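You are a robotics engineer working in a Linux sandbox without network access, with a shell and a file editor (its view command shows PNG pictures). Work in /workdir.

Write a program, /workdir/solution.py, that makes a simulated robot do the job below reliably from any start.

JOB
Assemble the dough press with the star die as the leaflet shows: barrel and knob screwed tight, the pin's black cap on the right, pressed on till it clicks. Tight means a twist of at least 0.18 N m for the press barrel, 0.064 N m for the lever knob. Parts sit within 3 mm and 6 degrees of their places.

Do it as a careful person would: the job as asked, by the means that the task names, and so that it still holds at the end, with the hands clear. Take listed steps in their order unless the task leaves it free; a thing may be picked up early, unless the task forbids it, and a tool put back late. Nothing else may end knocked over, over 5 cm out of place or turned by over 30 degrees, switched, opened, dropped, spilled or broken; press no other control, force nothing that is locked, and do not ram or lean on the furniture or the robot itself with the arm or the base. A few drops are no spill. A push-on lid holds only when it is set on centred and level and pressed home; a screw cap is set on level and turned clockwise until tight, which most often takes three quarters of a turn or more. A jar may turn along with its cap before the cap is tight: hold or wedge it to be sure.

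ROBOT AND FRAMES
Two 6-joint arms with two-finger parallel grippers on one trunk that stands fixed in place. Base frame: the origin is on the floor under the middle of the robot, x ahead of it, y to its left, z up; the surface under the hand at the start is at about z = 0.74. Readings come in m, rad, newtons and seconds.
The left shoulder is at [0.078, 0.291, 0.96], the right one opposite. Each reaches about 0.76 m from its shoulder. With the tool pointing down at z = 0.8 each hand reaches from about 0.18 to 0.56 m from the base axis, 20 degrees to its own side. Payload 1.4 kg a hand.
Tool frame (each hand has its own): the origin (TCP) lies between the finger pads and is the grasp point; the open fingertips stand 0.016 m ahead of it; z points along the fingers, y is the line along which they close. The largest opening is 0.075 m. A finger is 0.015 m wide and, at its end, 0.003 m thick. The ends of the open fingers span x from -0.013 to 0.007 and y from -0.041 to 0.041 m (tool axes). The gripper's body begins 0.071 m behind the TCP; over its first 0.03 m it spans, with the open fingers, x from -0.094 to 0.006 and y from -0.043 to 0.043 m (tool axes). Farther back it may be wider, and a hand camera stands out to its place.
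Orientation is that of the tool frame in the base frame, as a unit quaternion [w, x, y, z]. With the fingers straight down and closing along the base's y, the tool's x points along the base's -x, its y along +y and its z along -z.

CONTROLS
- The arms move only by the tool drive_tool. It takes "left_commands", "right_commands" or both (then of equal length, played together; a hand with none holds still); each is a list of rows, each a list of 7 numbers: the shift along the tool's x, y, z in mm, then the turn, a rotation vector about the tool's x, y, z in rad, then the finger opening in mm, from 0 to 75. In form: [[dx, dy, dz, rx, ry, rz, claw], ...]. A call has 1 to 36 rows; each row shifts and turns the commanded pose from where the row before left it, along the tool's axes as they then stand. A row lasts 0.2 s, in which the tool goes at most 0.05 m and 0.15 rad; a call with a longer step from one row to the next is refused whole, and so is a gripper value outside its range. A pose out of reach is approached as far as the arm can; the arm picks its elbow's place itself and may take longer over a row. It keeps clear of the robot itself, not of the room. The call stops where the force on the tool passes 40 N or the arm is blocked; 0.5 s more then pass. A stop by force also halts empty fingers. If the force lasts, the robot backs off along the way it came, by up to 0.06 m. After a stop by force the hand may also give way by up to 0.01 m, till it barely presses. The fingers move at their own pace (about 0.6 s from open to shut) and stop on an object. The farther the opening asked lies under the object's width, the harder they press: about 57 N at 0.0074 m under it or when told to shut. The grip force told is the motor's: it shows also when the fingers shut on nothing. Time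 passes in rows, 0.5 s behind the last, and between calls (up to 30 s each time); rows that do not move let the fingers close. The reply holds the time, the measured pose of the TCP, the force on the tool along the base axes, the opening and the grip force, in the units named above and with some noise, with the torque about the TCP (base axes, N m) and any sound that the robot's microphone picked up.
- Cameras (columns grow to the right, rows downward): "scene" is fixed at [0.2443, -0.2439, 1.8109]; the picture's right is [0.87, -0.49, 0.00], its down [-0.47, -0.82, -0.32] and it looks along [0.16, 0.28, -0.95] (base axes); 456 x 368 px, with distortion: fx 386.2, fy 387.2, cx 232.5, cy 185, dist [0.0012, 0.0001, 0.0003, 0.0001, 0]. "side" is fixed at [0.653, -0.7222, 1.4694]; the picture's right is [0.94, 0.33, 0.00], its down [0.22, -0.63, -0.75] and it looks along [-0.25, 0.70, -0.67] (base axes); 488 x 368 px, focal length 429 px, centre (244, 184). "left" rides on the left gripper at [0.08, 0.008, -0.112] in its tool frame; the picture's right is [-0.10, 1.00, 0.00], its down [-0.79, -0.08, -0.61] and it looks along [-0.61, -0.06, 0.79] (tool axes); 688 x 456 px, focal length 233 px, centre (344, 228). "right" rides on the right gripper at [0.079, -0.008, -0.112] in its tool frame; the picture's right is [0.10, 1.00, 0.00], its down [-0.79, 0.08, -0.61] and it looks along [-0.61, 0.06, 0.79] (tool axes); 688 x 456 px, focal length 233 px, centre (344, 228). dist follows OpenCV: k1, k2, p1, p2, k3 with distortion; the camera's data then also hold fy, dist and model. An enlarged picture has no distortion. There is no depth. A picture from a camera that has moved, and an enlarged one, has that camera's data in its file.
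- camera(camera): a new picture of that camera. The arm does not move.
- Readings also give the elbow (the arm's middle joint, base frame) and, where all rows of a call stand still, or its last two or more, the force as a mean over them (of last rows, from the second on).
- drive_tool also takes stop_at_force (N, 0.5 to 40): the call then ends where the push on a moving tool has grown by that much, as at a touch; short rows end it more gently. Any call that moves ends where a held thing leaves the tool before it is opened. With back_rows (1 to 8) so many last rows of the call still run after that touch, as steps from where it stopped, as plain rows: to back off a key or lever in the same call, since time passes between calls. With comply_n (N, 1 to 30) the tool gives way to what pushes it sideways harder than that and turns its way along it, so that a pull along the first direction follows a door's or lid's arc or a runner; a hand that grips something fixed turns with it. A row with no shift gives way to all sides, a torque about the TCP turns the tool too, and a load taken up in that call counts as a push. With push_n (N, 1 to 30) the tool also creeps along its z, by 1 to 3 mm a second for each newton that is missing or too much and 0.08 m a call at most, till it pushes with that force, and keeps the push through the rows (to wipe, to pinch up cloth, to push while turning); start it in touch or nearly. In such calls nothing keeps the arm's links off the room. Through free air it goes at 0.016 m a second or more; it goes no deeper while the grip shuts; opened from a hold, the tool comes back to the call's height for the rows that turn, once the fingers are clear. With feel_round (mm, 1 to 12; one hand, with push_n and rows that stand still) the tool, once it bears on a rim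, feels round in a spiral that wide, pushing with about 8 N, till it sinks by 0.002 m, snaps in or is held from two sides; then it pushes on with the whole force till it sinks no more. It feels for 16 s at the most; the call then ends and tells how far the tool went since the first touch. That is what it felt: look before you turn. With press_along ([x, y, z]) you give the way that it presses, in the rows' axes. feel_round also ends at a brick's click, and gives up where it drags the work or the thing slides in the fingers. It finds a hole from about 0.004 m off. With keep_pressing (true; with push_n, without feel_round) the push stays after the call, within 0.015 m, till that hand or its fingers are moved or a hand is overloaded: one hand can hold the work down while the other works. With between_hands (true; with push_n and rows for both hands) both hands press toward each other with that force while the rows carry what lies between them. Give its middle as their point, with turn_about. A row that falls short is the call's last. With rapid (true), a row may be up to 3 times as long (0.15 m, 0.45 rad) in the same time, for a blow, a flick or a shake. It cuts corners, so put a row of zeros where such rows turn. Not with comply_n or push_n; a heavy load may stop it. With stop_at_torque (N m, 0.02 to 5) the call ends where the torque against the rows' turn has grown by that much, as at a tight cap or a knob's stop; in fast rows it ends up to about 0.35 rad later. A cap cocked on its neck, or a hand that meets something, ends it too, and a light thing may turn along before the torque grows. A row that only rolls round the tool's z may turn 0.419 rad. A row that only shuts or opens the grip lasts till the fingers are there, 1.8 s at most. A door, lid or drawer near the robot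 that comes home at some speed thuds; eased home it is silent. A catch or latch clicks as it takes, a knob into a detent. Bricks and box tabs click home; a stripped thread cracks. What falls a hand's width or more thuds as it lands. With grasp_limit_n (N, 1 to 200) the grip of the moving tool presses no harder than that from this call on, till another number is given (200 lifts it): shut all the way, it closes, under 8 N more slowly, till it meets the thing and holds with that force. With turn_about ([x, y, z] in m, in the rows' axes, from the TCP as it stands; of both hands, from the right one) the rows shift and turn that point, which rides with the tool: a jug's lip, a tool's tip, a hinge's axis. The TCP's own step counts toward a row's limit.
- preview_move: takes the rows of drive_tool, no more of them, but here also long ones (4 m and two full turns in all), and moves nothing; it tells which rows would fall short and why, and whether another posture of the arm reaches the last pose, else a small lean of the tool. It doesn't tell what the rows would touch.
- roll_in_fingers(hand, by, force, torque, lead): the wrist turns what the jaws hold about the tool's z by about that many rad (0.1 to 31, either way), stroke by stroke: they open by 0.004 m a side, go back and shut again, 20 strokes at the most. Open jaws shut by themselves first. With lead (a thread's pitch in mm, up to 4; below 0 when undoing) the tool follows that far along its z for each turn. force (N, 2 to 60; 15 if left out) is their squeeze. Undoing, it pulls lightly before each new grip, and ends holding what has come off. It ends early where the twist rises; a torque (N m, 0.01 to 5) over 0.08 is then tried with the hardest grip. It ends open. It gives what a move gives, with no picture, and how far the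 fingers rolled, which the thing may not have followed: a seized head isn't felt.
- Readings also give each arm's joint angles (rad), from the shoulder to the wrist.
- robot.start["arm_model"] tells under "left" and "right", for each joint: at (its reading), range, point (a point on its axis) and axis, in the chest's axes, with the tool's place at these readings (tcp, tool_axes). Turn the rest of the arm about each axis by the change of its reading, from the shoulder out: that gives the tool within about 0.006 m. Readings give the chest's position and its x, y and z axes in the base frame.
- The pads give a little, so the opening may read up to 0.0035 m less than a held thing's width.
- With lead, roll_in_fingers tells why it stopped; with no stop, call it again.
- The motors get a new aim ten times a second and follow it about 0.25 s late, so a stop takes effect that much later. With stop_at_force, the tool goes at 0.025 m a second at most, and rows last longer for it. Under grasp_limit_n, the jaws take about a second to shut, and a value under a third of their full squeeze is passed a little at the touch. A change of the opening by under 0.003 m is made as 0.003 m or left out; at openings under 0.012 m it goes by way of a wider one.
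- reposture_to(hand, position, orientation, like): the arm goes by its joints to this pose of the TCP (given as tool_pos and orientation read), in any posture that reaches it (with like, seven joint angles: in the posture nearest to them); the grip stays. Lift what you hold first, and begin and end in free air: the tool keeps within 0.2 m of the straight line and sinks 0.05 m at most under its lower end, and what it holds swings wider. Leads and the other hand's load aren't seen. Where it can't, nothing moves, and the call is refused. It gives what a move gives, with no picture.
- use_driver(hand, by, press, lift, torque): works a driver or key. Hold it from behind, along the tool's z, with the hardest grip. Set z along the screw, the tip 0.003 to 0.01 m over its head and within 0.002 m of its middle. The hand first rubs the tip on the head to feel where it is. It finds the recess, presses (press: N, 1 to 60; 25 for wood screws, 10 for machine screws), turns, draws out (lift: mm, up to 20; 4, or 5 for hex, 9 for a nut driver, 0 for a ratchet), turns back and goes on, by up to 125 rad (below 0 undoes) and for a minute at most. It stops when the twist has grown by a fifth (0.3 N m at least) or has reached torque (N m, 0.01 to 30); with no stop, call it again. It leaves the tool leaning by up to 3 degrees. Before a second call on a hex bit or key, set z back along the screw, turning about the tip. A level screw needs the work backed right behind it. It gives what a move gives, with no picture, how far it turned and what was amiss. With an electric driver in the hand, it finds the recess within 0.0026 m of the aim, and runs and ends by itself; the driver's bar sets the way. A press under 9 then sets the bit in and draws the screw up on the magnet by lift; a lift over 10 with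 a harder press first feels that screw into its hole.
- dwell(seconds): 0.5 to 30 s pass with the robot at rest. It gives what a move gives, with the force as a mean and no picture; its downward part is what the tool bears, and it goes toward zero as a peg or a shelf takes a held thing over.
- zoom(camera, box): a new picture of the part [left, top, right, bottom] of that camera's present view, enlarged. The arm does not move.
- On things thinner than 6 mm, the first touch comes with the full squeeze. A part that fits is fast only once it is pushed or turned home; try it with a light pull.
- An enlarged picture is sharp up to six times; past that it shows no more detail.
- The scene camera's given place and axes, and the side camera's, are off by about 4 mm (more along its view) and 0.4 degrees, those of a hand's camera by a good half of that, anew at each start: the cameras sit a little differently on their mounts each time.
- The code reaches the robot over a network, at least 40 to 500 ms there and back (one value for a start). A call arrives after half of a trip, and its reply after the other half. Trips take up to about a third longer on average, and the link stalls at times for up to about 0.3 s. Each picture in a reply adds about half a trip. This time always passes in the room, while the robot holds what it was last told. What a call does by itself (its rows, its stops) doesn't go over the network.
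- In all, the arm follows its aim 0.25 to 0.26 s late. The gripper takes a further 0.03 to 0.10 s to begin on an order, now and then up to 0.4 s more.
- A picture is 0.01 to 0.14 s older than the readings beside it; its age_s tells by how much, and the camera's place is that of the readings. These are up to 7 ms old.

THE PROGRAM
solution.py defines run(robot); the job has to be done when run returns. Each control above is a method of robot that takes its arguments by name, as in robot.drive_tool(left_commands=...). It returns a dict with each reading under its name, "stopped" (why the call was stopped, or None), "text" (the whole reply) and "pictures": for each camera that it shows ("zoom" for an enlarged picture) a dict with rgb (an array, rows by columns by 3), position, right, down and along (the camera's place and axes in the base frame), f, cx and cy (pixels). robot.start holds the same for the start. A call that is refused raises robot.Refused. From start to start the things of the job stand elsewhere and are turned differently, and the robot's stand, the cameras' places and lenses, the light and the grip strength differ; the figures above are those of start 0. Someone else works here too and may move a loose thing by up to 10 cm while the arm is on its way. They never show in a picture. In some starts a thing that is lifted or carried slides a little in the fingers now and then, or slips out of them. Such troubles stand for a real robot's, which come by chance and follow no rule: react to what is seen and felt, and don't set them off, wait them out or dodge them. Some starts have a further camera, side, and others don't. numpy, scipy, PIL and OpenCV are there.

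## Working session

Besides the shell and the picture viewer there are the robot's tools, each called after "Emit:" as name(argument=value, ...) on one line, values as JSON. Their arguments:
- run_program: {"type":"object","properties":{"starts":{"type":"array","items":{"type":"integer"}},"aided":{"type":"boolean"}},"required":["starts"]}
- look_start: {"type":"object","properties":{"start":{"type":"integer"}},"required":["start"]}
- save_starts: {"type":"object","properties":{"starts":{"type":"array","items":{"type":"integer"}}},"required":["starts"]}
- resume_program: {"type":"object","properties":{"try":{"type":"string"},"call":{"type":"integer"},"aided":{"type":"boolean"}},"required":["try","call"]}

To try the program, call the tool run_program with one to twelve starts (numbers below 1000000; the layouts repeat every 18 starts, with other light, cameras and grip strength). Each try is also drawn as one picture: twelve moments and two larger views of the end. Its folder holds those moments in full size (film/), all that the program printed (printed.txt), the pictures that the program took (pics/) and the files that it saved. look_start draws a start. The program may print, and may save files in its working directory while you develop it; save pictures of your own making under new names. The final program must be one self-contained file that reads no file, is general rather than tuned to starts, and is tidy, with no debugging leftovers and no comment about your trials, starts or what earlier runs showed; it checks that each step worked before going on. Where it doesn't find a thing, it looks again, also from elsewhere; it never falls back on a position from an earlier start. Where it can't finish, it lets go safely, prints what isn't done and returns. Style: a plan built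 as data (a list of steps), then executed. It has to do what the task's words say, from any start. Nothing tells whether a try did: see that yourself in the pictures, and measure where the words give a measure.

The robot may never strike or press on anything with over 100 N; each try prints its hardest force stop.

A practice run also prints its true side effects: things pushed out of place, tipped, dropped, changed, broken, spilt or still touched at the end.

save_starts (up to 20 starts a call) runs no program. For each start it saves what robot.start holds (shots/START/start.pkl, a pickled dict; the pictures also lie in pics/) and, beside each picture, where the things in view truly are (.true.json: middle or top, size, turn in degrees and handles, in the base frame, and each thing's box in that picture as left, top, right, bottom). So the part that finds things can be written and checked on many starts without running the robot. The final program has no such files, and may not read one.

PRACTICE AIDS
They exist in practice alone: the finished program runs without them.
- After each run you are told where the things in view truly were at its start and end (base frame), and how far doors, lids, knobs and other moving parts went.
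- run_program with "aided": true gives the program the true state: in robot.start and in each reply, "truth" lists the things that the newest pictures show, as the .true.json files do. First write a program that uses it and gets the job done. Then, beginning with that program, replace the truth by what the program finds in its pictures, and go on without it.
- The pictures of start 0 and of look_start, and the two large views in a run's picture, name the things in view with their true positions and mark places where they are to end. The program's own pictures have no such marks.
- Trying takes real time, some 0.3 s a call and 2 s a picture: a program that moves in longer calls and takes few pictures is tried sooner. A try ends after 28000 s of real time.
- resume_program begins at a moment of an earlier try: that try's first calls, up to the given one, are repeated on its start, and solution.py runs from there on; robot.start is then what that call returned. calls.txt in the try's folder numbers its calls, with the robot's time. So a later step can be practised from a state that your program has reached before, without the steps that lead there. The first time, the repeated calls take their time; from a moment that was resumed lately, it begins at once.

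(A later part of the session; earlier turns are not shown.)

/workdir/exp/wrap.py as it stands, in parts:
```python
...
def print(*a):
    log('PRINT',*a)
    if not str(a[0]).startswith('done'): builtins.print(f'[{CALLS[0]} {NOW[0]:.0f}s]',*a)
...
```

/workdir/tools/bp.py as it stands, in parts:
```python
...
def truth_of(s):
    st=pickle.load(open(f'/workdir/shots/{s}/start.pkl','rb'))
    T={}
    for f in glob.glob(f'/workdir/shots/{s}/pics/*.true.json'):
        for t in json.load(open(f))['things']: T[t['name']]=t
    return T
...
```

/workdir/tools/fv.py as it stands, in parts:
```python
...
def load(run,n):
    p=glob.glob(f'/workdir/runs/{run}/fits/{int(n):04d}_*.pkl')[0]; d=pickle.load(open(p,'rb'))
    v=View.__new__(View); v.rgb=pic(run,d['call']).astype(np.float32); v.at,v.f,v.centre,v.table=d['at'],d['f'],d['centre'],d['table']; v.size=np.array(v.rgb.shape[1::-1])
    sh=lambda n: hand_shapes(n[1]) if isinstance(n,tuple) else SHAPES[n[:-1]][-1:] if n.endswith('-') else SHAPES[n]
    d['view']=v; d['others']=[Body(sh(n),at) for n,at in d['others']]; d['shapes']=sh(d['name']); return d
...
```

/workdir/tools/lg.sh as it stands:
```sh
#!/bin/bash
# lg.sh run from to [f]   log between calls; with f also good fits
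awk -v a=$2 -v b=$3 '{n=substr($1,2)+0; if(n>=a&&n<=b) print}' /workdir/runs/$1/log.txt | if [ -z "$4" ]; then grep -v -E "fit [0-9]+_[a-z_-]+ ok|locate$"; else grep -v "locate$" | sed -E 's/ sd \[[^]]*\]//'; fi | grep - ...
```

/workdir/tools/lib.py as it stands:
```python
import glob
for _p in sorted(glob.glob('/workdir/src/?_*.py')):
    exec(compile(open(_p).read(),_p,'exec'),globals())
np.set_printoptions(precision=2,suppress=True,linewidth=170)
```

```bash
cd /workdir; tools/lg.sh 032_start8 14 30 f | head -30; echo; tools/lg.sh 032_start8 345 496
```

```text
[18 7s] true stand [415. 34. -86.] believed [406.08 25.81 -85.83]
[18 7s] STEP 1 measure the hands against the stand cpu 2
[20 17s] fit 0027_stand ok sup 0.96 cov 0.95 n 555 f 325 moved [-21.5 1.1 -4.3 -3.5 1.7 -0.7] sight
[22 20s] fit 0028_stand ok sup 0.93 cov 0.93 n 803 f 536 moved [-4.2 -0.6 -7.6 -1.5 0. 0.1] sight
[24 23s] fit 0029_stand ok sup 0.92 cov 0.94 n 613 f 392 moved [-0.3 -7.2 -1.8 -1.2 0.3 -0.4] sight
[26 30s] TRUE-MOVE press stand 62 mm to [477. 32. 837.] tilt 0
[27 30s] fit 0030_stand BAD sup 0.27 cov 0.38 n 682 f 370 moved [-4.5 7.7 0.5 0.5 0.7 -2.7] sight
[28 30s] fit 0031_stand BAD sup 0.28 cov 0.39 n 656 f 358 moved [-4.6 7.6 0.3 0.4 0.7 -2.7] sight
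[28 30s] TROUBLE the stand is not where it was see_stand<calibrate
[28 30s] PRINT trouble with 'measure the hands against the stand': the stand is not where it was

[348 533s] slide left off [-0.7 1. 2.7]
[351 536s] slide left off [0.1 2.8 10.1]
[352 540s] wiggle left off [0.5 1.5 7.5]
[356 545s] slide left off [-1.3 -1.2 3.6]
[359 548s] slide left off [-0.8 -1.1 9.8]
[360 552s] wiggle left off [0.3 0.9 7.6]
[364 557s] slide left off [1.6 0.1 2.9]
[367 560s] slide left off [2.7 1. 10.]
[368 564s] wiggle left off [0.3 0.5 7.2]
[372 569s] slide left off [-2.1 0.7 2.3]
[375 572s] slide left off [-2.2 1.8 10.1]
[376 576s] wiggle left off [0.7 1. 7.2]
[380 581s] slide left off [0. -2.2 5.9]
[383 584s] slide left off [0.9 0. 10.]
[384 589s] wiggle left off [0.5 2.2 7.7]
[389 595s] slide left off [0.9 1.5 6.9]
[390 599s] wiggle left off [-0.2 0.7 6.6]
[393 602s] slide left off [1.5 4.1 10.4]
[394 606s] wiggle left off [0.7 2. 7.3]
[398 611s] slide left off [-2.6 -0.7 3.6]
[401 614s] slide left off [-1.9 0.8 9.3]
[402 618s] wiggle left off [0.8 2.3 7.6]
[406 623s] slide left off [2.2 1. 5.3]
[409 626s] slide left off [2.6 4.8 10.]
[410 630s] wiggle left off [0.9 5.1 7.7]
[414 634s] TROUBLE the pin does not go through advance_pin<insert_pin
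[414 634s] PRINT trouble with 'push the pin in from the left': the pin does not go through
[421 646s] survey .. 
[422 646s] STEP 9 lay the lever in the slot cpu 28
[423 651s] look_from [-0.2 -28.5 187.] (-1, -0.50, 1) -> right 
[425 651s] inspect lever None .. -> (right, [0.7 -0.6 -0. 0.1 -0.1 -0.1]) 
[425 651s] true stand [477. 30. -86.] believed [471.09 18.85 -86.43] piston [0.5 -7.1 130.] lever [0.3 5. 184.]
[425 651s] STEP 10 push the pin in from the left cpu 28
[425 651s] plan_haul pin .. -> <pin left hold 6 mark 0.06 rest None> 
[426 654s] TROUBLE no way to hold the post best_stance<hold_post<insert_pin
[426 654s] PRINT trouble with 'push the pin in from the left': no way to hold the post
[431 662s] survey .. 
[431 662s] plan_haul pin 
[431 662s] plan_haul pin -> <pin left hold 6 mark 0.57 rest [438. -295. 744.]> 
[440 696s] TRUE-MOVE pivot pin 6 mm to [420. -275. 755.] tilt 109
[441 698s] TRUE-MOVE pivot pin 12 mm to [415. -267. 748.] tilt 97
[442 698s] fit 0179_pin BAD sup 0.15 cov 0.32 n 237 f 493 moved [0.4 -1. 2.1 -0.6 0.1 0.3] sd [0.2 0.7 0.3 2.2 0.2 1.3] sight
[443 698s] fit 0180_pin BAD sup 0.15 cov 0.32 n 212 f 443 moved [1.9 -0.1 2.7 1.7 -0. -1.] sd [0.2 0.8 0.4 2. 0.2 1.2] sight
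[443 698s] TROUBLE the pin is not where it was see_loose<put_down<set_aside<empty_hands<make_room<recover
[443 698s] put_down <pin left hold 6 mark 0.57 rest [438. -295. 744.]> 
[445 698s] TROUBLE no way to carry the stand place_stand<make_room<recover
[445 698s] PRINT trouble with 'push the pin in from the left': no way to carry the stand
[451 711s] survey .. 
[452 711s] STEP 10 push the pin in from the left cpu 34
[453 711s] plan_haul pin .. -> <pin left hold 9 mark 0.61 rest None> 
[456 720s] fit 0189_pin- BAD sup 0.00 cov 0.00 n 182 f 699 moved [0.3 0.2 -0. -0. 0. 0.] sd [1.7 2. 0.8 0.2 0.2 5.] sight
[457 720s] fit 0190_pin- BAD sup 0.03 cov 0.10 n 178 f 660 moved [-6. 6.8 -0. -0. -0. -0.] sd [0.8 0.8 0.8 0.2 0.2 13.] sight
[457 720s] TROUBLE the pin is not where it was see_loose<close_on<pick<fetch<insert_pin
[457 720s] PRINT trouble with 'push the pin in from the left': the pin is not where it was
[464 732s] survey .. 
[465 732s] STEP 10 push the pin in from the left cpu 35
[466 732s] plan_haul pin .. -> <pin left hold 9 mark 0.58 rest None> 
[469 741s] fit 0195_pin- BAD sup 0.00 cov 0.00 n 182 f 699 moved [0.1 0.4 -0. -0. 0. 0.] sd [1.3 1.7 0.8 0.2 0.2 5.] sight
[470 741s] fit 0196_pin- BAD sup 0.03 cov 0.06 n 180 f 660 moved [-2. 9.2 -0. -0. -0. -0.] sd [1.2 1.1 0.8 0.2 0.2 13.] sight
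[470 741s] TROUBLE the pin is not where it was see_loose<close_on<pick<fetch<insert_pin
[470 741s] PRINT trouble with 'push the pin in from the left': the pin is not where it was
[477 753s] survey .. 
[478 753s] STEP 10 push the pin in from the left cpu 36
[479 753s] plan_haul pin .. -> <pin left hold 10 mark 0.61 rest None> 
[482 762s] fit 0200_pin- BAD sup 0.01 cov 0.00 n 189 f 699 moved [-0.1 -0.4 0. 0. -0. -0.] sd [0.7 1.8 0.7 0.2 0.2 5.] sight
[483 762s] fit 0201_pin- BAD sup 0.03 cov 0.01 n 165 f 632 moved [0.9 -6.8 0.1 0. -0. 0.] sd [0.7 1.8 0.8 0.2 0.2 13.] sight
[483 762s] TROUBLE the pin is not where it was see_loose<close_on<pick<fetch<insert_pin
[483 762s] PRINT trouble with 'push the pin in from the left': the pin is not where it was
[490 774s] survey .. 
[491 774s] STEP 10 push the pin in from the left cpu 36
[492 774s] plan_haul pin .. 
[492 774s] TROUBLE no way to take the pin fetch<insert_pin
[492 774s] PRINT trouble with 'push the pin in from the left': no way to take the pin
[496 785s] PRINT not done: push the pin in from the left; press the cap on from the right till it clicks; set the knob on the stud; screw the knob tight; centre the lever; push the pin's hea
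```

```bash
cd /workdir; grep -E "true stand|STEP" runs/032_start11/log.txt | cut -c1-200; tools/lg.sh 032_start11 640 660 f; grep -E "true stand" runs/032_start9/log.txt | cut -c1-200
```

```text
[0 0s] STEP 0 find the stand cpu 0
[16 7s]   true stand [511.  23. -84.] believed [516.54  17.47 -83.47]
[16 7s] STEP 1 measure the hands against the stand cpu 2
[29 48s]   true stand [511.  23. -84.] believed [516.62  17.54 -83.89]
[29 48s] STEP 2 find the parts cpu 4
[29 48s]   true stand [511.  23. -84.] believed [516.62  17.54 -83.89]
[29 48s] STEP 3 set the stand where both hands reach it cpu 4
[45 78s]   true stand [ 441.   30. -104.] believed [ 445.33   24.93 -104.33]
[45 78s] STEP 4 slide the dish under the shelf cpu 7
[90 152s]   true stand [ 441.   30. -104.] believed [ 445.28   24.87 -104.61] dish [ 0.2 -9.2 31. ]
[90 152s] STEP 5 lay the star die on the neck cpu 10
[115 188s]   true stand [ 441.   30. -104.] believed [ 445.58   26.31 -104.35] dish [ 0.2 -9.2 31. ] die [-0.2 -7.3 86. ]
[115 188s] STEP 6 set the barrel on the neck cpu 12
[169 273s]   true stand [ 441.   30. -104.] believed [ 446.3    25.89 -105.25] die [ 0.7 -7.  86. ] barrel [ -0.2  -7.3 116. ]
[169 273s] STEP 7 screw the barrel tight cpu 19
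[235 414s]   true stand [ 440.   31. -102.] believed [ 446.9    24.69 -104.67] die [-0.5 -7.3 86. ] barrel [ -0.5  -7.3 110. ]
[235 414s] STEP 8 put the piston in the barrel cpu 21
[264 462s]   true stand [ 440.   31. -102.] believed [ 445.98   25.83 -102.41] barrel [ -0.5  -7.3 110. ] piston [ -0.3  -8.2 130. ]
[264 462s] STEP 9 lay the lever in the slot cpu 23
[312 536s]   true stand [ 440.   31. -102.] believed [ 445.84   25.9  -102.45] piston [ -0.5  -7.3 130. ] lever [ -0.3   6.1 184. ]
[312 536s] STEP 10 push the pin in from the left cpu 25
[364 617s]   true stand [ 439.   31. -102.] believed [ 444.7    26.23 -102.76] lever [ -0.3   6.1 184. ] pin [ -4.3  77.8 179. ]
[364 617s] STEP 11 press the cap on from the right till it clicks cpu 28
[402 680s]   true stand [ 439.   31. -102.] believed [ 446.04   24.75 -102.45] pin [ -1.3  78.4 179. ] cap [ 30.4  78.  179. ]
[402 680s] STEP 12 set the knob on the stud cpu 30
[449 755s]   true stand [ 439.   31. -102.] believed [ 445.17   26.79 -102.49] cap [ 30.4  78.  179. ] knob [  0.2 -63.3 214. ]
[449 755s] STEP 13 screw the knob tight cpu 34
[641 1144s]   true stand [ 440.   31. -102.] believed [ 445.28   25.49 -102.88] cap [ 30.6  77.1 179. ] knob [ -0.6 -64.5 207. ]
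[641 1144s] STEP 14 centre the lever cpu 41
[644 1147s]   true stand [ 440.   31. -102.] believed [ 446.74   26.14 -102.7 ] cap [ 30.6  77.1 179. ] knob [ -0.6 -64.5 207. ]
[644 1147s] STEP 15 push the pin's head home cpu 41
[647 1152s]   true stand [ 440.   31. -102.] believed [ 446.52   26.43 -102.71] cap [ 30.6  77.1 179. ] knob [ -0.6 -64.5 207. ]
[647 1152s] STEP 16 see that the dish is still at its stop cpu 42
[651 1161s]   true stand [ 440.   31. -102.] believed [ 446.29   26.89 -102.7 ] cap [ 30.6  77.1 179. ] knob [ -0.6 -64.5 207. ]
[651 1161s] STEP 17 take the hands clear cpu 42
[652 1166s]   true stand [ 440.   31. -102.] believed [ 446.29   26.89 -102.7 ] cap [ 30.6  77.1 179. ] knob [ -0.6 -64.5 207. ]
[641 1144s] true stand [440. 31. -102.] believed [445.28 25.49 -102.88] cap [30.6 77.1 179.] knob [-0.6 -64.5 207.]
[641 1144s] STEP 14 centre the lever cpu 41
[642 1147s] look_from [-1.6 -28.6 186.6] (0, -0.60, 1) -> left 
[643 1147s] fit 0224_stand ok sup 0.97 cov 0.95 n 418 f 428 moved [-1. 1.5 0.3 0.1 -0.1 0.2] sight
[644 1147s] fit 0225_lever ok sup 0.96 cov 0.89 n 261 f 699 moved [2. -0.3 0.7 -0.4 -0.2 -0.] see_mounted
[644 1147s] inspect lever -> (left, [0.3 0.2 -0.3 -0.2 0.5 -0.3]) 
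[644 1147s] true stand [440. 31. -102.] believed [446.74 26.14 -102.7] cap [30.6 77.1 179.] knob [-0.6 -64.5 207.]
[644 1147s] STEP 15 push the pin's head home cpu 41
[645 1152s] look_from [-10.6 77.8 179.5] (-0.50, -1, 1.20) -> left 
[646 1152s] fit 0226_stand ok sup 0.93 cov 0.94 n 614 f 496 moved [-0.6 -0.7 -0.2 -0. 0.1 -0.1] sight
[647 1152s] fit 0227_pin ok sup 0.98 cov 0.87 n 126 f 697 moved [-0.2 -0.1 0.9 0.5 -0.4 -0.] see_mounted
[647 1152s] inspect pin None -> (left, [-0.2 -0.1 0.9 0.5 -0.4 -0.]) 
[647 1152s] true stand [440. 31. -102.] believed [446.52 26.43 -102.71] cap [30.6 77.1 179.] knob [-0.6 -64.5 207.]
[647 1152s] STEP 16 see that the dish is still at its stop cpu 42
[649 1161s] look_from [-0.7 -8.1 30.5] (0.60, -1, 0.70) -> right 
[650 1161s] fit 0228_stand ok sup 0.92 cov 0.92 n 376 f 312 moved [-1.4 -0.4 2.2 -0. 0.1 0.] sight
[651 1161s] fit 0229_dish ok sup 0.79 cov 0.56 n 244 f 699 moved [-1.1 0.7 0.2 -0.1 -0. 0.] see_mounted
[651 1161s] inspect dish None .. -> (right, [-1.7 -0.3 0.4 0.1 -0.2 -0.]) 
[651 1161s] true stand [440. 31. -102.] believed [446.29 26.89 -102.7] cap [30.6 77.1 179.] knob [-0.6 -64.5 207.]
[651 1161s] STEP 17 take the hands clear cpu 42
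[652 1166s] true stand [440. 31. -102.] believed [446.29 26.89 -102.7] cap [30.6 77.1 179.] knob [-0.6 -64.5 207.]
[17 6s]   true stand [517.  52. -82.] believed [514.3   47.27 -81.67]
[30 39s]   true stand [517.  52. -82.] believed [514.73  47.22 -82.26]
[30 39s]   true stand [517.  52. -82.] believed [514.73  47.22 -82.26]
[67 94s]   true stand [ 471.  126. -112.] believed [ 470.04  122.76 -112.51]
[102 139s]   true stand [ 471.  126. -112.] believed [ 469.89  120.72 -112.63] dish [ 0.8 -7.2 31. ]
[139 187s]   true stand [ 472.  125. -112.] believed [ 470.65  119.95 -112.75] dish [-0.2 -7.6 31. ] die [-0.2 -7.6 86. ]
[175 235s]   true stand [ 471.  126. -112.] believed [ 470.76  119.79 -112.91] die [ 0.8 -7.2 86. ] barrel [  0.8  -7.2 116. ]
[230 345s]   true stand [ 472.  124. -112.] believed [ 470.84  118.54 -112.44] die [ 0.8 -7.2 86. ] barrel [ -0.2  -7.6 110. ]
[256 380s]   true stand [ 472.  124. -112.] believed [ 470.78  119.59 -112.26] barrel [ -0.2  -7.6 110. ] piston [ -0.5  -6.7 130. ]
[306 440s]   true stand [ 472.  124. -112.] believed [ 471.2   120.43 -112.27] piston [ -0.5  -6.7 130. ] lever [ -0.4   6.3 184. ]
[353 499s]   true stand [ 472.  124. -112.] believed [ 470.19  118.05 -112.12] lever [ -0.4   6.3 184. ] pin [ -5.5  77.6 179. ]
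[399 567s]   true stand [ 472.  124. -112.] believed [ 469.88  119.48 -112.17] pin [ -3.2  77.4 179. ] cap [ 28.7  78.5 179. ]
[439 622s]   true stand [ 472.  124. -112.] believed [ 471.36  120.33 -112.05] cap [ 28.7  78.5 179. ] knob [ -2.4 -63.5 214. ]
[602 925s]   true stand [ 472.  124. -112.] believed [ 471.2   118.98 -112.26] cap [ 29.6  78.8 179. ] knob [ -1.1 -64.1 207. ]
[627 952s]   true stand [ 472.  124. -112.] believed [ 471.34  120.22 -112.3 ] cap [ 29.6  78.8 179. ] knob [  0.8 -63.3 207. ]
[640 970s]   true stand [ 472.  124. -112.] believed [ 470.57  120.27 -111.77] cap [ 30.   77.9 179. ] knob [  0.8 -63.3 207. ]
[643 977s]   true stand [ 472.  124. -112.] believed [ 470.54  119.37 -111.97] cap [ 30.   77.9 179. ] knob [  0.8 -63.3 207. ]
[644 982s]   true stand [ 472.  124. -112.] believed [ 470.54  119.37 -111.97] cap [ 30.   77.9 179. ] knob [  0.8 -63.3 207. ]
```

```bash
cd /workdir; tools/lg.sh 032_start11 60 169 f | grep -v "_stand ok" | cut -c1-150 | head -90
```

```text
[62 103s] fit 0041_dish ok sup 0.76 cov 0.61 n 660 f 954 moved [-1. 0.3 0.3 0. 0.3 -0.] see_load
[63 106s] slide left 2.00 off [-0.1 2.3 2.8]
[63 106s] bottom left 1.50 -> .. 
[68 111s] fit 0043_dish ok sup 0.86 cov 0.50 n 458 f 699 moved [0.8 2.5 0.5 -0. 0.2 0.] see_mounted
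[68 111s] inspect dish left .. -> (left, [0.8 -58.5 0.5 -0. 0.2 0.]) 
[73 127s] TRUE-MOVE catch dish 47 mm to [422. 35. 771.] tilt 0
[74 130s] TRUE-MOVE catch dish 8 mm to [430. 33. 771.] tilt 0
[76 133s] nudge dish -> right 
[78 133s] fit 0046_dish ok sup 0.77 cov 0.60 n 251 f 699 moved [-0.7 -2.7 0.2 0.3 -0.2 -0.] see_mounted
[78 133s] inspect dish right .. -> (right, [-0.7 -2.7 0.2 0.3 -0.2 -0.]) 
[88 152s] nudge dish -> right 
[90 152s] fit 0049_dish ok sup 0.78 cov 0.60 n 249 f 697 moved [-0.6 -1.1 0.2 0.2 -0.2 -0.] see_mounted
[90 152s] inspect dish right .. -> (right, [-0.6 -1.1 0.2 0.2 -0.2 -0.]) 
[90 152s] true stand [441. 30. -104.] believed [445.28 24.87 -104.61] dish [0.2 -9.2 31.]
[90 152s] STEP 5 lay the star die on the neck cpu 10
[91 152s] plan_haul die .. -> <die right hold 4 mark 0.78 rest None> 
[93 157s] fit 0050_die ok sup 0.95 cov 0.96 n 317 f 699 moved [-1.3 0.3 0.2 0.1 -0. 0.] sight
[97 163s] fit 0051_die ok sup 0.96 cov 0.95 n 342 f 697 moved [-0.6 0.2 -0.5 0.2 0.1 0.] sight
[100 168s] fit 0052_die ok sup 0.91 cov 0.95 n 430 f 1032 moved [-1.6 1.3 -0.1 0.6 0.7 0.] see_load
[100 168s] pick <die right hold 4 mark 0.78 rest None> 
[103 171s] fit 0054_die ok sup 0.90 cov 0.95 n 428 f 1012 moved [0.1 0. -0.4 -0.4 -0.1 -0.] see_load
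[106 175s] fit 0056_die ok sup 0.87 cov 0.94 n 429 f 1015 moved [0.1 0. -0.1 -0. 0. -0.] see_load
[109 181s] slide right off [0.2 0.9 0.7]
[109 181s] enter right 7 6.50 -> [437.8 27.9 818.3 0.3 0.1 -104.5] 
[110 183s] slide right 2.00 off [-0.9 0.8 2.7]
[110 183s] bottom right 3.00 -> .. 
[115 188s] fit 0058_die ok sup 0.92 cov 0.96 n 318 f 699 moved [-1.1 0.5 -0.2 -0.3 0.2 0.] see_mounted
[115 188s] inspect die right .. -> (right, [-1.1 0.5 -0.2 -0.3 0.2 0.]) 
[115 188s] true stand [441. 30. -104.] believed [445.58 26.31 -104.35] dish [0.2 -9.2 31.] die [-0.2 -7.3 86.]
[115 188s] STEP 6 set the barrel on the neck cpu 12
[116 188s] plan_haul barrel .. -> <barrel right hold 38 mark 0.40 rest [422. -297. 767.]> 
[118 196s] fit 0059_barrel ok sup 0.79 cov 0.88 n 372 f 504 moved [2.8 2.8 1.6 0.1 0.2 0.4] sight
[124 205s] fit 0060_barrel ok sup 0.64 cov 0.83 n 388 f 439 moved [1.2 -0.2 -1. -0.3 -0. 0.1] sight
[127 210s] fit 0061_barrel ok sup 0.58 cov 0.82 n 437 f 499 moved [1.4 1.2 0.6 -0. -0.4 0.1] see_load
[128 210s] fit 0062_barrel ok sup 0.59 cov 0.82 n 362 f 410 moved [1.5 1.2 0.7 0. -0.4 0.1] see_load
[129 210s] fit 0063_barrel ok sup 0.62 cov 0.82 n 264 f 306 moved [1.6 1.1 0.8 0.1 -0.3 0.1] see_load
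[129 210s] pick <barrel right hold 38 mark 0.40 rest [422. -297. 767.]> 
[131 215s] fit 0064_barrel ok sup 0.59 cov 0.80 n 438 f 501 moved [0. -0. 0. 0. 0. 0.] see_load
[132 215s] fit 0065_barrel ok sup 0.59 cov 0.82 n 355 f 413 moved [0.1 -0. 0.1 0.1 0.1 0.] see_load
[133 215s] fit 0066_barrel ok sup 0.65 cov 0.81 n 245 f 293 moved [0.3 -0.1 0.3 0.1 0.2 0.] see_load
[140 229s] TRUE-MOVE press barrel 4 mm to [454. -284. 766.] tilt 93
[142 231s] fit 0067_barrel ok sup 0.88 cov 0.88 n 391 f 537 moved [2.3 -2.2 3.4 -0.2 0.2 -0.] sight
[142 231s] put_down <barrel right hold 38 mark 0.40 rest [422. -297. 767.]> 
[143 231s] plan_haul barrel .. -> <barrel right hold 14 mark 0.50 rest None> 
[145 235s] fit 0068_barrel ok sup 0.94 cov 0.96 n 452 f 621 moved [0.5 0.3 -2.1 -0.3 0.6 -0.] sight
[148 240s] fit 0069_barrel ok sup 0.88 cov 0.94 n 442 f 463 moved [0.2 -1.3 0.2 0.4 0.4 0.] sight
[151 244s] fit 0070_barrel ok sup 0.87 cov 0.92 n 492 f 545 moved [-0.1 1.3 -0.3 -0.6 0.6 0.] see_load
[151 244s] pick <barrel right hold 14 mark 0.50 rest None> 
[154 251s] fit 0072_barrel ok sup 0.74 cov 0.78 n 482 f 536 moved [0.1 -0. -0.1 -0.1 0. 0.] see_load
[158 256s] fit 0074_barrel ok sup 0.78 cov 0.77 n 485 f 540 moved [-0.1 0.1 -0.4 0. 0. 0.] see_load
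[163 267s] slide right off [0.2 0.8 1.1]
[163 267s] enter right 12.20 7.00 -> [439.6 26.1 821.3 -0.1 0.5 -105.3] 
[164 269s] slide right 2.00 off [-1.2 0.3 2.2]
[164 269s] bottom right 3.00 -> .. 
[169 273s] fit 0076_barrel ok sup 0.98 cov 0.86 n 236 f 430 moved [-0.9 0.9 -0.7 0.2 0.5 -0.] see_mounted
[169 273s] inspect barrel right .. -> (right, [-0.9 0.9 6.1 0.2 0.5 -0.]) 
[169 273s] true stand [441. 30. -104.] believed [446.3 25.89 -105.25] die [0.7 -7. 86.] barrel [-0.2 -7.3 116.]
[169 273s] STEP 7 screw the barrel tight cpu 19
[169 273s] stroke_plan barrel -> (left, [2.9 -2.9 52.2 -151.2 62.6 40.5], 2.09) 
```

```bash
cd /workdir; tools/lg.sh 032_start8 296 352 f | cut -c1-150; awk '$1>=316 && $1<=368' runs/032_start8/moves.txt | cut -c1-140
```

```text
[297 457s] fit 0119_stand ok sup 0.95 cov 0.90 n 465 f 346 moved [-0.4 -1.6 -0.7 0.1 0.4 0.6] sight
[303 467s] hold_post -> right 
[304 467s] fit 0120_stand ok sup 0.87 cov 0.95 n 468 f 406 moved [-0.8 -1.8 -4.1 -0.5 0.4 -0.2] sight
[305 467s] fit 0121_pin ok sup 0.75 cov 0.77 n 340 f 811 moved [0.2 -0.6 -1.3 -0.2 0. -0.] see_load
[307 470s] fit 0122_stand ok sup 0.86 cov 0.96 n 478 f 403 moved [2. -1.1 -1. -0.3 0.2 -0.1] sight
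[308 470s] fit 0123_pin ok sup 0.73 cov 0.75 n 344 f 817 moved [0.1 -0.1 -0.2 0. 0.1 -0.] see_load
[312 478s] slide left off [-0.2 2.2 7.3]
[313 482s] wiggle left off [-0.4 -0.8 0.8]
[314 482s] fit 0124_stand ok sup 0.87 cov 0.97 n 489 f 407 moved [1.3 -0.4 -0.2 -0.1 0.2 -0.1] sight
[315 482s] fit 0125_pin ok sup 0.69 cov 0.68 n 314 f 817 moved [-0.4 0.2 0.1 0.1 0.2 -0.] see_load
[316 485s] slide left off [-0.2 0.4 4.6]
[317 485s] fit 0126_stand ok sup 0.88 cov 0.96 n 509 f 407 moved [0.9 -0.1 -0.2 -0.2 0.1 -0.] sight
[318 485s] fit 0127_pin ok sup 0.69 cov 0.68 n 299 f 811 moved [-0.9 0.5 0.1 0.4 0.7 -0.] see_load
[319 488s] slide left off [-0.1 0.3 10.2]
[320 492s] wiggle left off [-0.1 0.3 7.4]
[321 492s] fit 0128_stand ok sup 0.88 cov 0.96 n 506 f 406 moved [0.7 0.1 0. -0. 0.1 -0.1] sight
[322 492s] fit 0129_pin ok sup 0.67 cov 0.67 n 299 f 810 moved [-1.2 0.7 0. 0.6 1.1 -0.] see_load
[324 497s] slide left off [-0.7 -0.4 3.7]
[325 497s] fit 0130_stand ok sup 0.89 cov 0.97 n 509 f 406 moved [-0.1 0.2 -0.6 -0.1 0.1 0.1] sight
[326 497s] fit 0131_pin ok sup 0.67 cov 0.66 n 298 f 802 moved [-0.1 0. 0. 0. 0.1 -0.] see_load
[327 500s] slide left off [-0.3 -0.2 10.4]
[328 504s] wiggle left off [0.2 0.2 7.3]
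[329 504s] fit 0132_stand ok sup 0.88 cov 0.97 n 515 f 406 moved [0.5 -0.1 0.1 -0.1 0.1 0.1] sight
[330 504s] fit 0133_pin ok sup 0.66 cov 0.66 n 299 f 799 moved [-1.1 0.7 0.1 0.6 1. -0.] see_load
[332 509s] slide left off [-2.4 -0.4 3.8]
[333 509s] fit 0134_stand ok sup 0.89 cov 0.96 n 518 f 405 moved [0.1 0.2 -0.4 -0.1 0.1 -0.1] sight
[334 509s] fit 0135_pin ok sup 0.67 cov 0.68 n 297 f 793 moved [-0.4 0.3 0.1 0.2 0.2 -0.] see_load
[335 512s] slide left off [-1.6 0.5 10.4]
[336 516s] wiggle left off [0.5 0.9 7.2]
[337 516s] fit 0136_stand ok sup 0.89 cov 0.95 n 513 f 405 moved [0.3 0.2 0.1 0. 0.1 -0.1] sight
[338 516s] fit 0137_pin ok sup 0.66 cov 0.66 n 297 f 787 moved [-2.4 1.4 0.2 1.2 2. -0.] see_load
[340 521s] slide left off [0.4 -1. 4.2]
[341 521s] fit 0138_stand ok sup 0.88 cov 0.97 n 516 f 404 moved [-0.1 0.4 -0.4 -0.1 0.1 0.1] sight
[342 521s] fit 0139_pin ok sup 0.65 cov 0.67 n 296 f 776 moved [-0.4 0.2 -0.1 0.3 0.6 -0.] see_load
[343 524s] slide left off [0.9 0.3 10.2]
[344 528s] wiggle left off [0.3 1.2 7.3]
[345 528s] fit 0140_stand ok sup 0.88 cov 0.96 n 514 f 403 moved [0.2 0.1 0. 0. 0.1 -0.1] sight
[346 528s] fit 0141_pin ok sup 0.66 cov 0.67 n 293 f 770 moved [-2.2 1.1 0.1 1.1 2. -0.] see_load
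[348 533s] slide left off [-0.7 1. 2.7]
[349 533s] fit 0142_stand ok sup 0.86 cov 0.96 n 519 f 402 moved [0.2 0.1 -0.6 -0. 0. -0.1] sight
[350 533s] fit 0143_pin ok sup 0.67 cov 0.67 n 296 f 763 moved [-0.1 0.1 0. 0.1 0.1 -0.] see_load
[351 536s] slide left off [0.1 2.8 10.1]
[352 540s] wiggle left off [0.5 1.5 7.5]
316 {} left n8 claw 0 pos [554.4 114.8 906.2] F [-3.5  2.6 -0.6] T [ 0.02  0.03 -0.05] gap 20.4 grip 56.8
319 {} left n8 claw 0 pos [555.3 114.  906.3] F [-3.   4.1  0.1] T [ 0.    0.03 -0.15] gap 20.4 grip 57.1
320 {} left n17 claw 0 pos [555.  114.3 906.2] F [ 1.   2.8 -0.3] T [-0.09  0.01 -0.06] gap 20.4 grip 56.9
323 {} left n4 claw 0 pos [553.3 121.6 906. ] F [-0.4  0.9 -1.1] T [ 0.02 -0.01  0.02] gap 20.4 grip 57.3
324 {} left n8 claw 0 pos [553.7 114.3 905.7] F [-1.8  2.3 -0.2] T [ 0.01 -0.01 -0.04] gap 20.4 grip 56.8
327 {} left n8 claw 0 pos [554.4 113.7 905.2] F [-3.6  3.4  0.3] T [-0.03 -0.03 -0.14] gap 20.4 grip 57.3
328 {} left n17 claw 0 pos [554.9 114.  905.6] F [ 0.2  2.1 -0.4] T [-0.07 -0.01 -0.06] gap 20.4 grip 57.0
331 {} left n4 claw 0 pos [553.8 120.7 905.7] F [ 0.4  0.1 -1.3] T [ 0.06  0.01 -0.02] gap 20.4 grip 56.6
332 {} left n8 claw 0 pos [553.7 113.5 904.8] F [-2.4  2.8 -0.8] T [ 0.11  0.04 -0.06] gap 20.4 grip 57.4
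335 {} left n8 claw 0 pos [555.2 113.  904.9] F [-3.1  5.2  0.4] T [ 0.03  0.   -0.1 ] gap 20.4 grip 56.6
336 {} left n17 claw 0 pos [555.5 113.2 905.5] F [ 0.   2.9 -0.7] T [-0.05  0.02 -0.06] gap 20.4 grip 56.7
339 {} left n5 claw 0 pos [553.9 119.9 903.5] F [ 1.5  0.1 -0.7] T [0.01 0.02 0.04] gap 20.4 grip 56.6
340 {} left n8 claw 0 pos [554.8 113.1 904.3] F [-2.6  3.1  1.3] T [-0.11 -0.02 -0.07] gap 20.4 grip 57.2
343 {} left n8 claw 0 pos [556.5 112.3 903.7] F [-4.5  4.5  1.6] T [-0.03  0.   -0.17] gap 20.6 grip 57.1
344 {} left n17 claw 0 pos [555.4 112.4 904.3] F [ 0.5  2.8 -0.7] T [-0.04  0.01 -0.04] gap 20.6 grip 57.1
347 {} left n4 claw 0 pos [552.8 120.2 903.5] F [ 0.4 -1.1 -1.5] T [0.01 0.02 0.03] gap 20.6 grip 57.1
348 {} left n8 claw 0 pos [553.3 111.9 903.7] F [-2.1  2.1 -0.7] T [ 0.02 -0.06 -0.02] gap 20.6 grip 57.1
351 {} left n8 claw 0 pos [555.9 111.1 902.8] F [-3.6  5.3  1.6] T [ 0.05 -0.02 -0.1 ] gap 20.6 grip 57.0
352 {} left n17 claw 0 pos [555.9 111.6 903.5] F [-0.2  2.5 -1.3] T [ 0.02  0.04 -0.05] gap 20.6 grip 56.5
355 {} left n5 claw 0 pos [554.4 118.9 902.9] F [ 0.7  0.3 -1.1] T [ 0.03 -0.01 -0.04] gap 20.6 grip 57.1
356 {} left n8 claw 0 pos [554.6 111.5 903.2] F [-1.7  2.9 -0.8] T [ 0.01  0.   -0.11] gap 20.6 grip 57.4
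359 {} left n8 claw 0 pos [555.7 110.3 902.8] F [-3.8  5.3  0.6] T [-0.04  0.01 -0.13] gap 20.4 grip 57.1
360 {} left n17 claw 0 pos [555.7 110.8 903. ] F [ 0.9  3.4 -1.3] T [-0.06  0.   -0.06] gap 20.4 grip 57.2
363 {} left n4 claw 0 pos [554.2 119.1 900.8] F [-0.8 -0.3  0.8] T [-0.03  0.01  0.  ] gap 20.4 grip 57.4
364 {} left n8 claw 0 pos [554.5 111.  901.3] F [-2.8  2.4  0.7] T [-0.03 -0.02 -0.08] gap 20.4 grip 56.7
367 {} left n8 claw 0 pos [556.1 110.1 901.4] F [-5.1  5.4  1.7] T [-0.07  0.02 -0.17] gap 20.4 grip 56.7
368 {} left n17 claw 0 pos [555.7 110.3 902.1] F [-1.   3.2 -0.6] T [ 0.    0.03 -0.09] gap 20.4 grip 57.0
```

```bash
cd /workdir; grep -H "left the tool" runs/0*/log.txt | grep STOP | cut -c1-140; echo; grep -H "TRUE-MOVE" runs/03*/log.txt | grep -v -E "press stand|catch dish [0-9]+ mm to .* 771" | cut -c1-120 | head -40; ls -d runs/0[12]* | tr '\n' ' '
```

```text
runs/018_start5/log.txt:[28 53s] STOP drive_tool stopped in row 3 (left hand): the held thing left the tool; the commanded pose is now the m
runs/030_start5/log.txt:[119 185s] STOP drive_tool stopped in row 5 (right hand): the held thing left the tool; the commanded pose is now th
runs/032_start10/log.txt:[266 449s] STOP drive_tool stopped in row 8 (left hand): the held thing left the tool; the commanded pose is now th
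runs/032_start10/log.txt:[406 667s] STOP drive_tool stopped in row 9 (right hand): the held thing left the tool; the commanded pose is now t

runs/030_start2/log.txt:[277 554s]   TRUE-MOVE press lever 4 mm to [415. 268. 756.] tilt 0
runs/030_start5/log.txt:[379 601s]   TRUE-MOVE lever knob 65 mm to [ 469. -153.  757.] tilt 0
runs/030_start5/log.txt:[404 637s]   TRUE-MOVE pivot pin 9 mm to [524.  63. 919.] tilt 90
runs/030_start5/log.txt:[416 655s]   TRUE-MOVE catch dish 30 mm to [418.  93. 773.] tilt 3
runs/030_start5/log.txt:[416 655s]   TRUE-MOVE star die 28 mm to [422.  94. 828.] tilt 3
runs/030_start5/log.txt:[416 655s]   TRUE-MOVE press piston 29 mm to [423.  96. 872.] tilt 3
runs/030_start5/log.txt:[416 655s]   TRUE-MOVE press lever 33 mm to [437.  98. 926.] tilt 3
runs/030_start5/log.txt:[416 655s]   TRUE-MOVE pivot pin 21 mm to [506.  78. 921.] tilt 89
runs/030_start5/log.txt:[416 655s]   TRUE-MOVE press barrel 27 mm to [423.  94. 852.] tilt 3
runs/030_start5/log.txt:[416 655s]   TRUE-MOVE pin cap 32 mm to [499.  47. 922.] tilt 89
runs/030_start5/log.txt:[417 657s]   TRUE-MOVE star die 10 mm to [423.  85. 825.] tilt 0
runs/030_start5/log.txt:[417 657s]   TRUE-MOVE press piston 11 mm to [423.  85. 870.] tilt 0
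runs/030_start5/log.txt:[417 657s]   TRUE-MOVE press lever 14 mm to [436.  84. 924.] tilt 0
runs/030_start5/log.txt:[417 657s]   TRUE-MOVE pivot pin 10 mm to [506.  68. 919.] tilt 89
runs/030_start5/log.txt:[417 657s]   TRUE-MOVE press barrel 10 mm to [423.  84. 850.] tilt 0
runs/030_start5/log.txt:[417 657s]   TRUE-MOVE pin cap 10 mm to [499.  37. 920.] tilt 89
runs/030_start7/log.txt:[254 359s]   TRUE-MOVE catch dish 72 mm to [386. 139. 814.] tilt 19
runs/030_start7/log.txt:[254 359s]   TRUE-MOVE star die 58 mm to [400. 133. 866.] tilt 19
runs/030_start7/log.txt:[254 359s]   TRUE-MOVE press piston 47 mm to [414. 127. 908.] tilt 19
runs/030_start7/log.txt:[254 359s]   TRUE-MOVE press barrel 52 mm to [407. 130. 889.] tilt 19
runs/030_start7/log.txt:[257 360s]   TRUE-MOVE catch dish 15 mm to [379. 142. 801.] tilt 16
runs/030_start7/log.txt:[257 360s]   TRUE-MOVE star die 16 mm to [390. 138. 854.] tilt 16
runs/030_start7/log.txt:[257 360s]   TRUE-MOVE press piston 16 mm to [403. 132. 897.] tilt 16
runs/030_start7/log.txt:[257 360s]   TRUE-MOVE press barrel 16 mm to [397. 135. 877.] tilt 16
runs/030_start7/log.txt:[259 364s]   TRUE-MOVE star die 122 mm to [276. 103. 826.] tilt 0
runs/030_start7/log.txt:[259 364s]   TRUE-MOVE press piston 133 mm to [276. 102. 870.] tilt 0
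runs/030_start7/log.txt:[259 364s]   TRUE-MOVE press barrel 129 mm to [275. 102. 850.] tilt 0
runs/030_start7/log.txt:[277 394s]   TRUE-MOVE catch dish 166 mm to [430.  75. 773.] tilt 1
runs/030_start7/log.txt:[277 394s]   TRUE-MOVE star die 169 mm to [441.  74. 827.] tilt 1
runs/030_start7/log.txt:[277 394s]   TRUE-MOVE press piston 169 mm to [442.  74. 872.] tilt 1
runs/030_start7/log.txt:[277 394s]   TRUE-MOVE press barrel 169 mm to [441.  73. 852.] tilt 1
runs/031_start1/log.txt:[138 221s]   TRUE-MOVE press barrel 4 mm to [ 593. -100.  766.] tilt 93
runs/031_start1/log.txt:[631 1058s]   TRUE-MOVE lever knob 4 mm to [400.  57. 946.] tilt 1
runs/031_start6/log.txt:[280 425s]   TRUE-MOVE press piston 4 mm to [452. -89. 777.] tilt 0
runs/031_start6/log.txt:[425 595s]   TRUE-MOVE pivot pin 4 mm to [560.  21. 919.] tilt 89
runs/031_start8/log.txt:[113 150s]   TRUE-MOVE pivot pin 14 mm to [380. 137. 785.] tilt 162
runs/031_start8/log.txt:[113 150s]   TRUE-MOVE pin block 10 mm to [375. 136. 768.] tilt 16
runs/031_start8/log.txt:[114 153s]   TRUE-MOVE pivot pin 5 mm to [385. 137. 785.] tilt 157
runs/031_start8/log.txt:[116 156s]   TRUE-MOVE pivot pin 17 mm to [369. 136. 780.] tilt 180
runs/031_start8/log.txt:[116 156s]   TRUE-MOVE pin block 11 mm to [369. 137. 762.] tilt 0
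runs/010_start0 runs/011_start0 runs/011_start7 runs/012_start0 runs/013_start7 runs/014_start7 runs/015_start5 runs/015_start7 runs/016_start4 runs/017_start13 runs/017_start14 runs/018_start5 runs/018_start7 runs/019_start7 runs/020_start7 runs/021_start7 runs/022_start7 runs/023_start7 runs/024_start7 runs/025_start7 runs/026_start7 runs/027_start18 runs/027_start19 runs/027_start20 runs/027_start21 runs/027_start22 runs/027_start23 runs/027_start24 runs/027_start25 runs/027_start26 runs/028_start27 runs/028_start28 runs/028_start29 runs/028_start30 runs/028_start31 runs/028_start32 runs/028_start33 runs/028_start34 runs/028_start35 runs/029_start1 runs/029_start2 runs/029_start6 runs/029_start7 
```

```bash
cd /workdir; tools/lg.sh 032_start10 250 300 | cut -c1-170; tools/lg.sh 032_start10 380 445 f | cut -c1-170; grep -E "^(26[4-7]|40[0-7]) " runs/032_start10/moves.txt | cut -c1-150
```

```text
[250 424s] slide right 3.00 off [0.3 0.3 -1.2]
[250 424s] bottom right -2 -> .. 
[255 429s] inspect piston right .. -> (right, [-0.2 0.3 0.2 -0.3 -0.2 -0.]) 
[255 429s] true stand [494. 20. -105.] believed [508.71 15.32 -104.69] barrel [-0.1 -7.3 110.] piston [-0.1 -7.3 130.]
[255 429s] STEP 9 lay the lever in the slot cpu 21
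[256 429s] plan_haul lever .. -> <lever left hold 7 mark 0.54 rest [410. 210. 740.]> 
[265 446s] pick <lever left hold 7 mark 0.54 rest [410. 210. 740.]> 
[266 449s] STOP drive_tool stopped in row 8 (left hand): the held thing left the tool; the commanded pose is now the measured one
[266 449s] text: heard: thud
[266 449s] TROUBLE the left arm was stopped: stopped in row 8 (left hand): the held thing left the tool; the commanded pose is now the measured one move<go<travel<approac
[266 449s] PRINT trouble with 'lay the lever in the slot': the left arm was stopped: stopped in row 8 (left hand): the held thing left the tool; the commanded pose is now
[273 460s] survey .. 
[274 460s] STEP 9 lay the lever in the slot cpu 24
[275 460s] plan_haul lever .. -> <lever left hold 37 mark 0.54 rest [410. 210. 740.]> 
[286 481s] pick <lever left hold 37 mark 0.54 rest [410. 210. 740.]> 
[295 496s] put_down <lever left hold 37 mark 0.54 rest [410. 210. 740.]> 
[296 496s] plan_haul lever .. -> <lever left hold 38 mark 0.69 rest None> 
[381 627s] fit 0144_stand ok sup 0.87 cov 0.86 n 602 f 404 moved [-3. 0.4 -0.6 0. 0.1 0.2] sight
[382 627s] fit 0145_pin ok sup 0.86 cov 0.58 n 205 f 699 moved [0.2 -0. 0.7 0.2 -1.2 -0.] see_mounted
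[382 627s] inspect pin left .. -> (left, [0.2 -0. 3.2 0.2 -1.2 -0.]) 
[382 627s] true stand [494. 20. -105.] believed [506.43 15.64 -104.82] lever [0.4 6.3 184.] pin [-4.2 77.6 179.]
[382 627s] STEP 11 press the cap on from the right till it clicks cpu 33
[383 627s] plan_haul cap .. -> <cap right hold 5 mark 0.71 rest None> 
[384 633s] TRUE-MOVE pin cap 59 mm to [384. -288. 749.] tilt 0
[385 633s] TRUE-MOVE pin cap 41 mm to [345. -301. 749.] tilt 0
[385 633s] fit 0146_cap BAD sup 0.02 cov 0.61 n 172 f 699 moved [0.4 2.8 0. -0. -0. 0.] sight
[386 633s] fit 0147_cap BAD sup 0.03 cov 0.60 n 167 f 699 moved [4.2 6. 0. 0. -0. 0.] sight
[386 633s] TROUBLE the cap is not where it was see_loose<close_on<pick<fetch<press_cap
[386 633s] PRINT trouble with 'press the cap on from the right till it clicks': the cap is not where it was
[394 648s] survey .. 
[395 648s] STEP 11 press the cap on from the right till it clicks cpu 35
[396 648s] plan_haul cap .. -> <cap right hold 5 mark 0.68 rest None> 
[398 654s] fit 0150_cap ok sup 0.94 cov 0.73 n 174 f 699 moved [2. 1.5 0.6 -0. -0. 0.] sight
[402 660s] fit 0151_cap ok sup 0.92 cov 0.66 n 211 f 697 moved [0.5 0.1 -0.4 -0. -0. -0.] sight
[405 664s] fit 0152_cap ok sup 0.95 cov 0.72 n 226 f 1162 moved [-0.1 -0.1 0.3 -0.2 -0.1 0.] see_load
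[405 664s] pick <cap right hold 5 mark 0.68 rest None> 
[406 667s] STOP drive_tool stopped in row 9 (right hand): the held thing left the tool; the commanded pose is now the measured one
[406 667s] TROUBLE the right arm was stopped: stopped in row 9 (right hand): the held thing left the tool; the commanded pose is now the measured one move<go<travel<appro
[406 667s] PRINT trouble with 'press the cap on from the right till it clicks': the right arm was stopped: stopped in row 9 (right hand): the held thing left the tool; th
[414 675s] survey .. 
[415 675s] STEP 11 press the cap on from the right till it clicks cpu 35
[416 675s] plan_haul cap .. -> <cap right hold 6 mark 0.67 rest None> 
[419 686s] fit 0156_cap ok sup 0.49 cov 0.71 n 168 f 699 moved [0.7 0.6 0.9 -0. -0. -0.] sight
[423 692s] fit 0157_cap BAD sup 0.37 cov 0.64 n 213 f 697 moved [1. 0.9 0.1 -0. 0. -0.] sight
[424 692s] fit 0158_cap BAD sup 0.41 cov 0.65 n 210 f 677 moved [1. 1.1 0.1 -0. 0. -0.] sight
[424 692s] TROUBLE the cap is not where it was see_loose<close_on<pick<fetch<press_cap
[424 692s] PRINT trouble with 'press the cap on from the right till it clicks': the cap is not where it was
[433 706s] survey .. 
[434 706s] STEP 11 press the cap on from the right till it clicks cpu 36
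[435 706s] plan_haul cap .. -> <cap right hold 5 mark 0.67 rest None> 
[438 718s] fit 0162_cap ok sup 0.50 cov 0.69 n 171 f 699 moved [1.1 0.3 0.7 -0. -0. -0.] sight
[441 722s] fit 0163_cap BAD sup 0.39 cov 0.65 n 212 f 697 moved [-0.4 0.8 -0.2 -0. 0. -0.] sight
[442 722s] fit 0164_cap BAD sup 0.39 cov 0.66 n 209 f 686 moved [-0.4 0.7 -0. -0. 0. 0.] sight
[442 722s] TROUBLE the cap is not where it was see_loose<close_on<pick<fetch<press_cap
[442 722s] PRINT trouble with 'press the cap on from the right till it clicks': the cap is not where it was
264 {} left n5 claw 0 pos [436.  235.3 808.7] F [-0.2  0.2 -1.7] T [-0.03  0.01 -0.02] gap 15.6 grip 36.7
266 {} left n19 claw 0 pos [416.9 236.9 811. ] F [-0.2  1.   0.2] T [ 0.   -0.03  0.02] gap 0.0 grip 18.9
267 {} left n3 claw 0 pos [421.1 238.2 811.1] F [-1.1 -0.6  0.7] T [-0.03  0.03  0.06] gap 0.0 grip 18.6
400 {} right n6 claw 48 pos [ 335.7 -299.9  752.3] F [0.5 0.  0.7] T [ 0.01  0.   -0.01] gap 48.0 grip 0.0
401 {} right n4 claw 48 pos [ 339.1 -300.5  755.3] F [ 1.1  0.6 -0.6] T [-0.04  0.    0.01] gap 48.0 grip 0.1
403 {'grasp_limit_n': 60.0} right n1 claw 0 pos [ 339.4 -300.6  755.6] F [ 0.2 -1.   0.2] T [ 0.01 -0.01  0.03] gap 20.7 grip 57.6
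404 {} right n5 claw 0 pos [ 338.5 -299.7  799.7] F [-0.8 -0.5 -1.2] T [-0.02 -0.02  0.01] gap 20.7 grip 58.1
406 {} right n17 claw 0 pos [ 491.2 -196.3  828.3] F [-1.5  0.   0.6] T [-0.06 -0.01 -0.03] gap 0.0 grip 42.5
407 {} left n3 claw 34 pos [ 112.2  179.5 1010. ] F [ 0.2 -0.7 -0.1] T [0.04 0.01 0.01] gap 33.4 grip 0.0
```

```bash
cd /workdir; cat > tools/r2.py <<'E'
from bp import *
d=pickle.load(open('/workdir/runs/032_start10/tp_442.pkl','rb'))
for k in ('pin cap','press barrel','pivot pin','lever knob'): print(d['truth'][k])
print(truth_of(10)['press barrel'])
E
tools/py r2.py; cat tools/fv.py; tools/py fv.py 032_start10 3 1 156 157 162 163 150 152
```

```text
{'name': 'pin cap', 'centre': [0.55, -0.108, 0.751], 'size': [0.022, 0.022, 0.018], 'yaw': -39.0, 'tilt': 90, 'foot_top_z': [0.736, 0.766]}
{'name': 'press barrel', 'centre': [0.487, 0.021, 0.85], 'size': [0.054, 0.054, 0.07], 'yaw': -108.0, 'tilt': 0, 'foot_top_z': [0.815, 0.885]}
{'name': 'pivot pin', 'centre': [0.57, 0.004, 0.919], 'size': [0.022, 0.022, 0.07], 'yaw': 168.0, 'tilt': 88, 'foot_top_z': [0.903, 0.935]}
{'name': 'lever knob', 'centre': [0.346, -0.033, 0.757], 'size': [0.034, 0.034, 0.034], 'yaw': 173.0, 'tilt': 0, 'foot_top_z': [0.74, 0.774]}
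{'name': 'press barrel', 'centre': [0.605, -0.143, 0.766], 'size': [0.054, 0.054, 0.07], 'yaw': 90.0, 'tilt': 93, 'foot_top_z': [0.738, 0.795], 'box': [208, 272, 221, 285]}
# fv.py run cols scale fitnumbers/callnumbers(c123)... -> view/a.png
from bp import *
import sys
def load(run,n):
    p=glob.glob(f'/workdir/runs/{run}/fits/{int(n):04d}_*.pkl')[0]; d=pickle.load(open(p,'rb'))
    v=View.__new__(View); v.rgb=pic(run,d['call']).astype(np.float32); v.at,v.f,v.centre,v.table=d['at'],d['f'],d['centre'],d['table']; v.size=np.array(v.rgb.shape[1::-1])
    sh=lambda n: hand_shapes(n[1]) if isinstance(n,tuple) else SHAPES[n[:-1]][-1:] if n.endswith('-') else SHAPES[n]
    d['view']=v; d['others']=[Body(sh(n),at) for n,at in d['others']]; d['shapes']=sh(d['name']); return d
def pic(run,call):
    files=sorted((f for f in glob.glob(f'/workdir/runs/{run}/pics/*.png') if '/000_' not in f),key=lambda f:int(f.split('/')[-1].split('_')[0]))
    calls=[int(l.split()[0]) for l in open(f'/workdir/runs/{run}/calls.txt') if l.split()[-1] in('zoom','camera')]
    calls=calls[len(calls)-len(files):]
    return np.array(Image.open(files[calls.index(call)]).convert('RGB'))
if __name__=='__main__':
    run=sys.argv[1]; ims=[]; k=float(sys.argv[3])
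    for a in sys.argv[4:]:
        if '_' in a: run=a; continue
        if a[0]=='c': im=pic(run,int(a[1:]))
        else: d=load(run,a); im=draw(d['view'],[Body(d['shapes'],d['result'])],d['others'],1)
        im=cv2.resize(im,None,fx=k,fy=k,interpolation=cv2.INTER_AREA); cv2.putText(im,a,(3,14),0,0.5,(255,255,0),1); ims.append(im)
    sheet(ims,int(sys.argv[2]))
```

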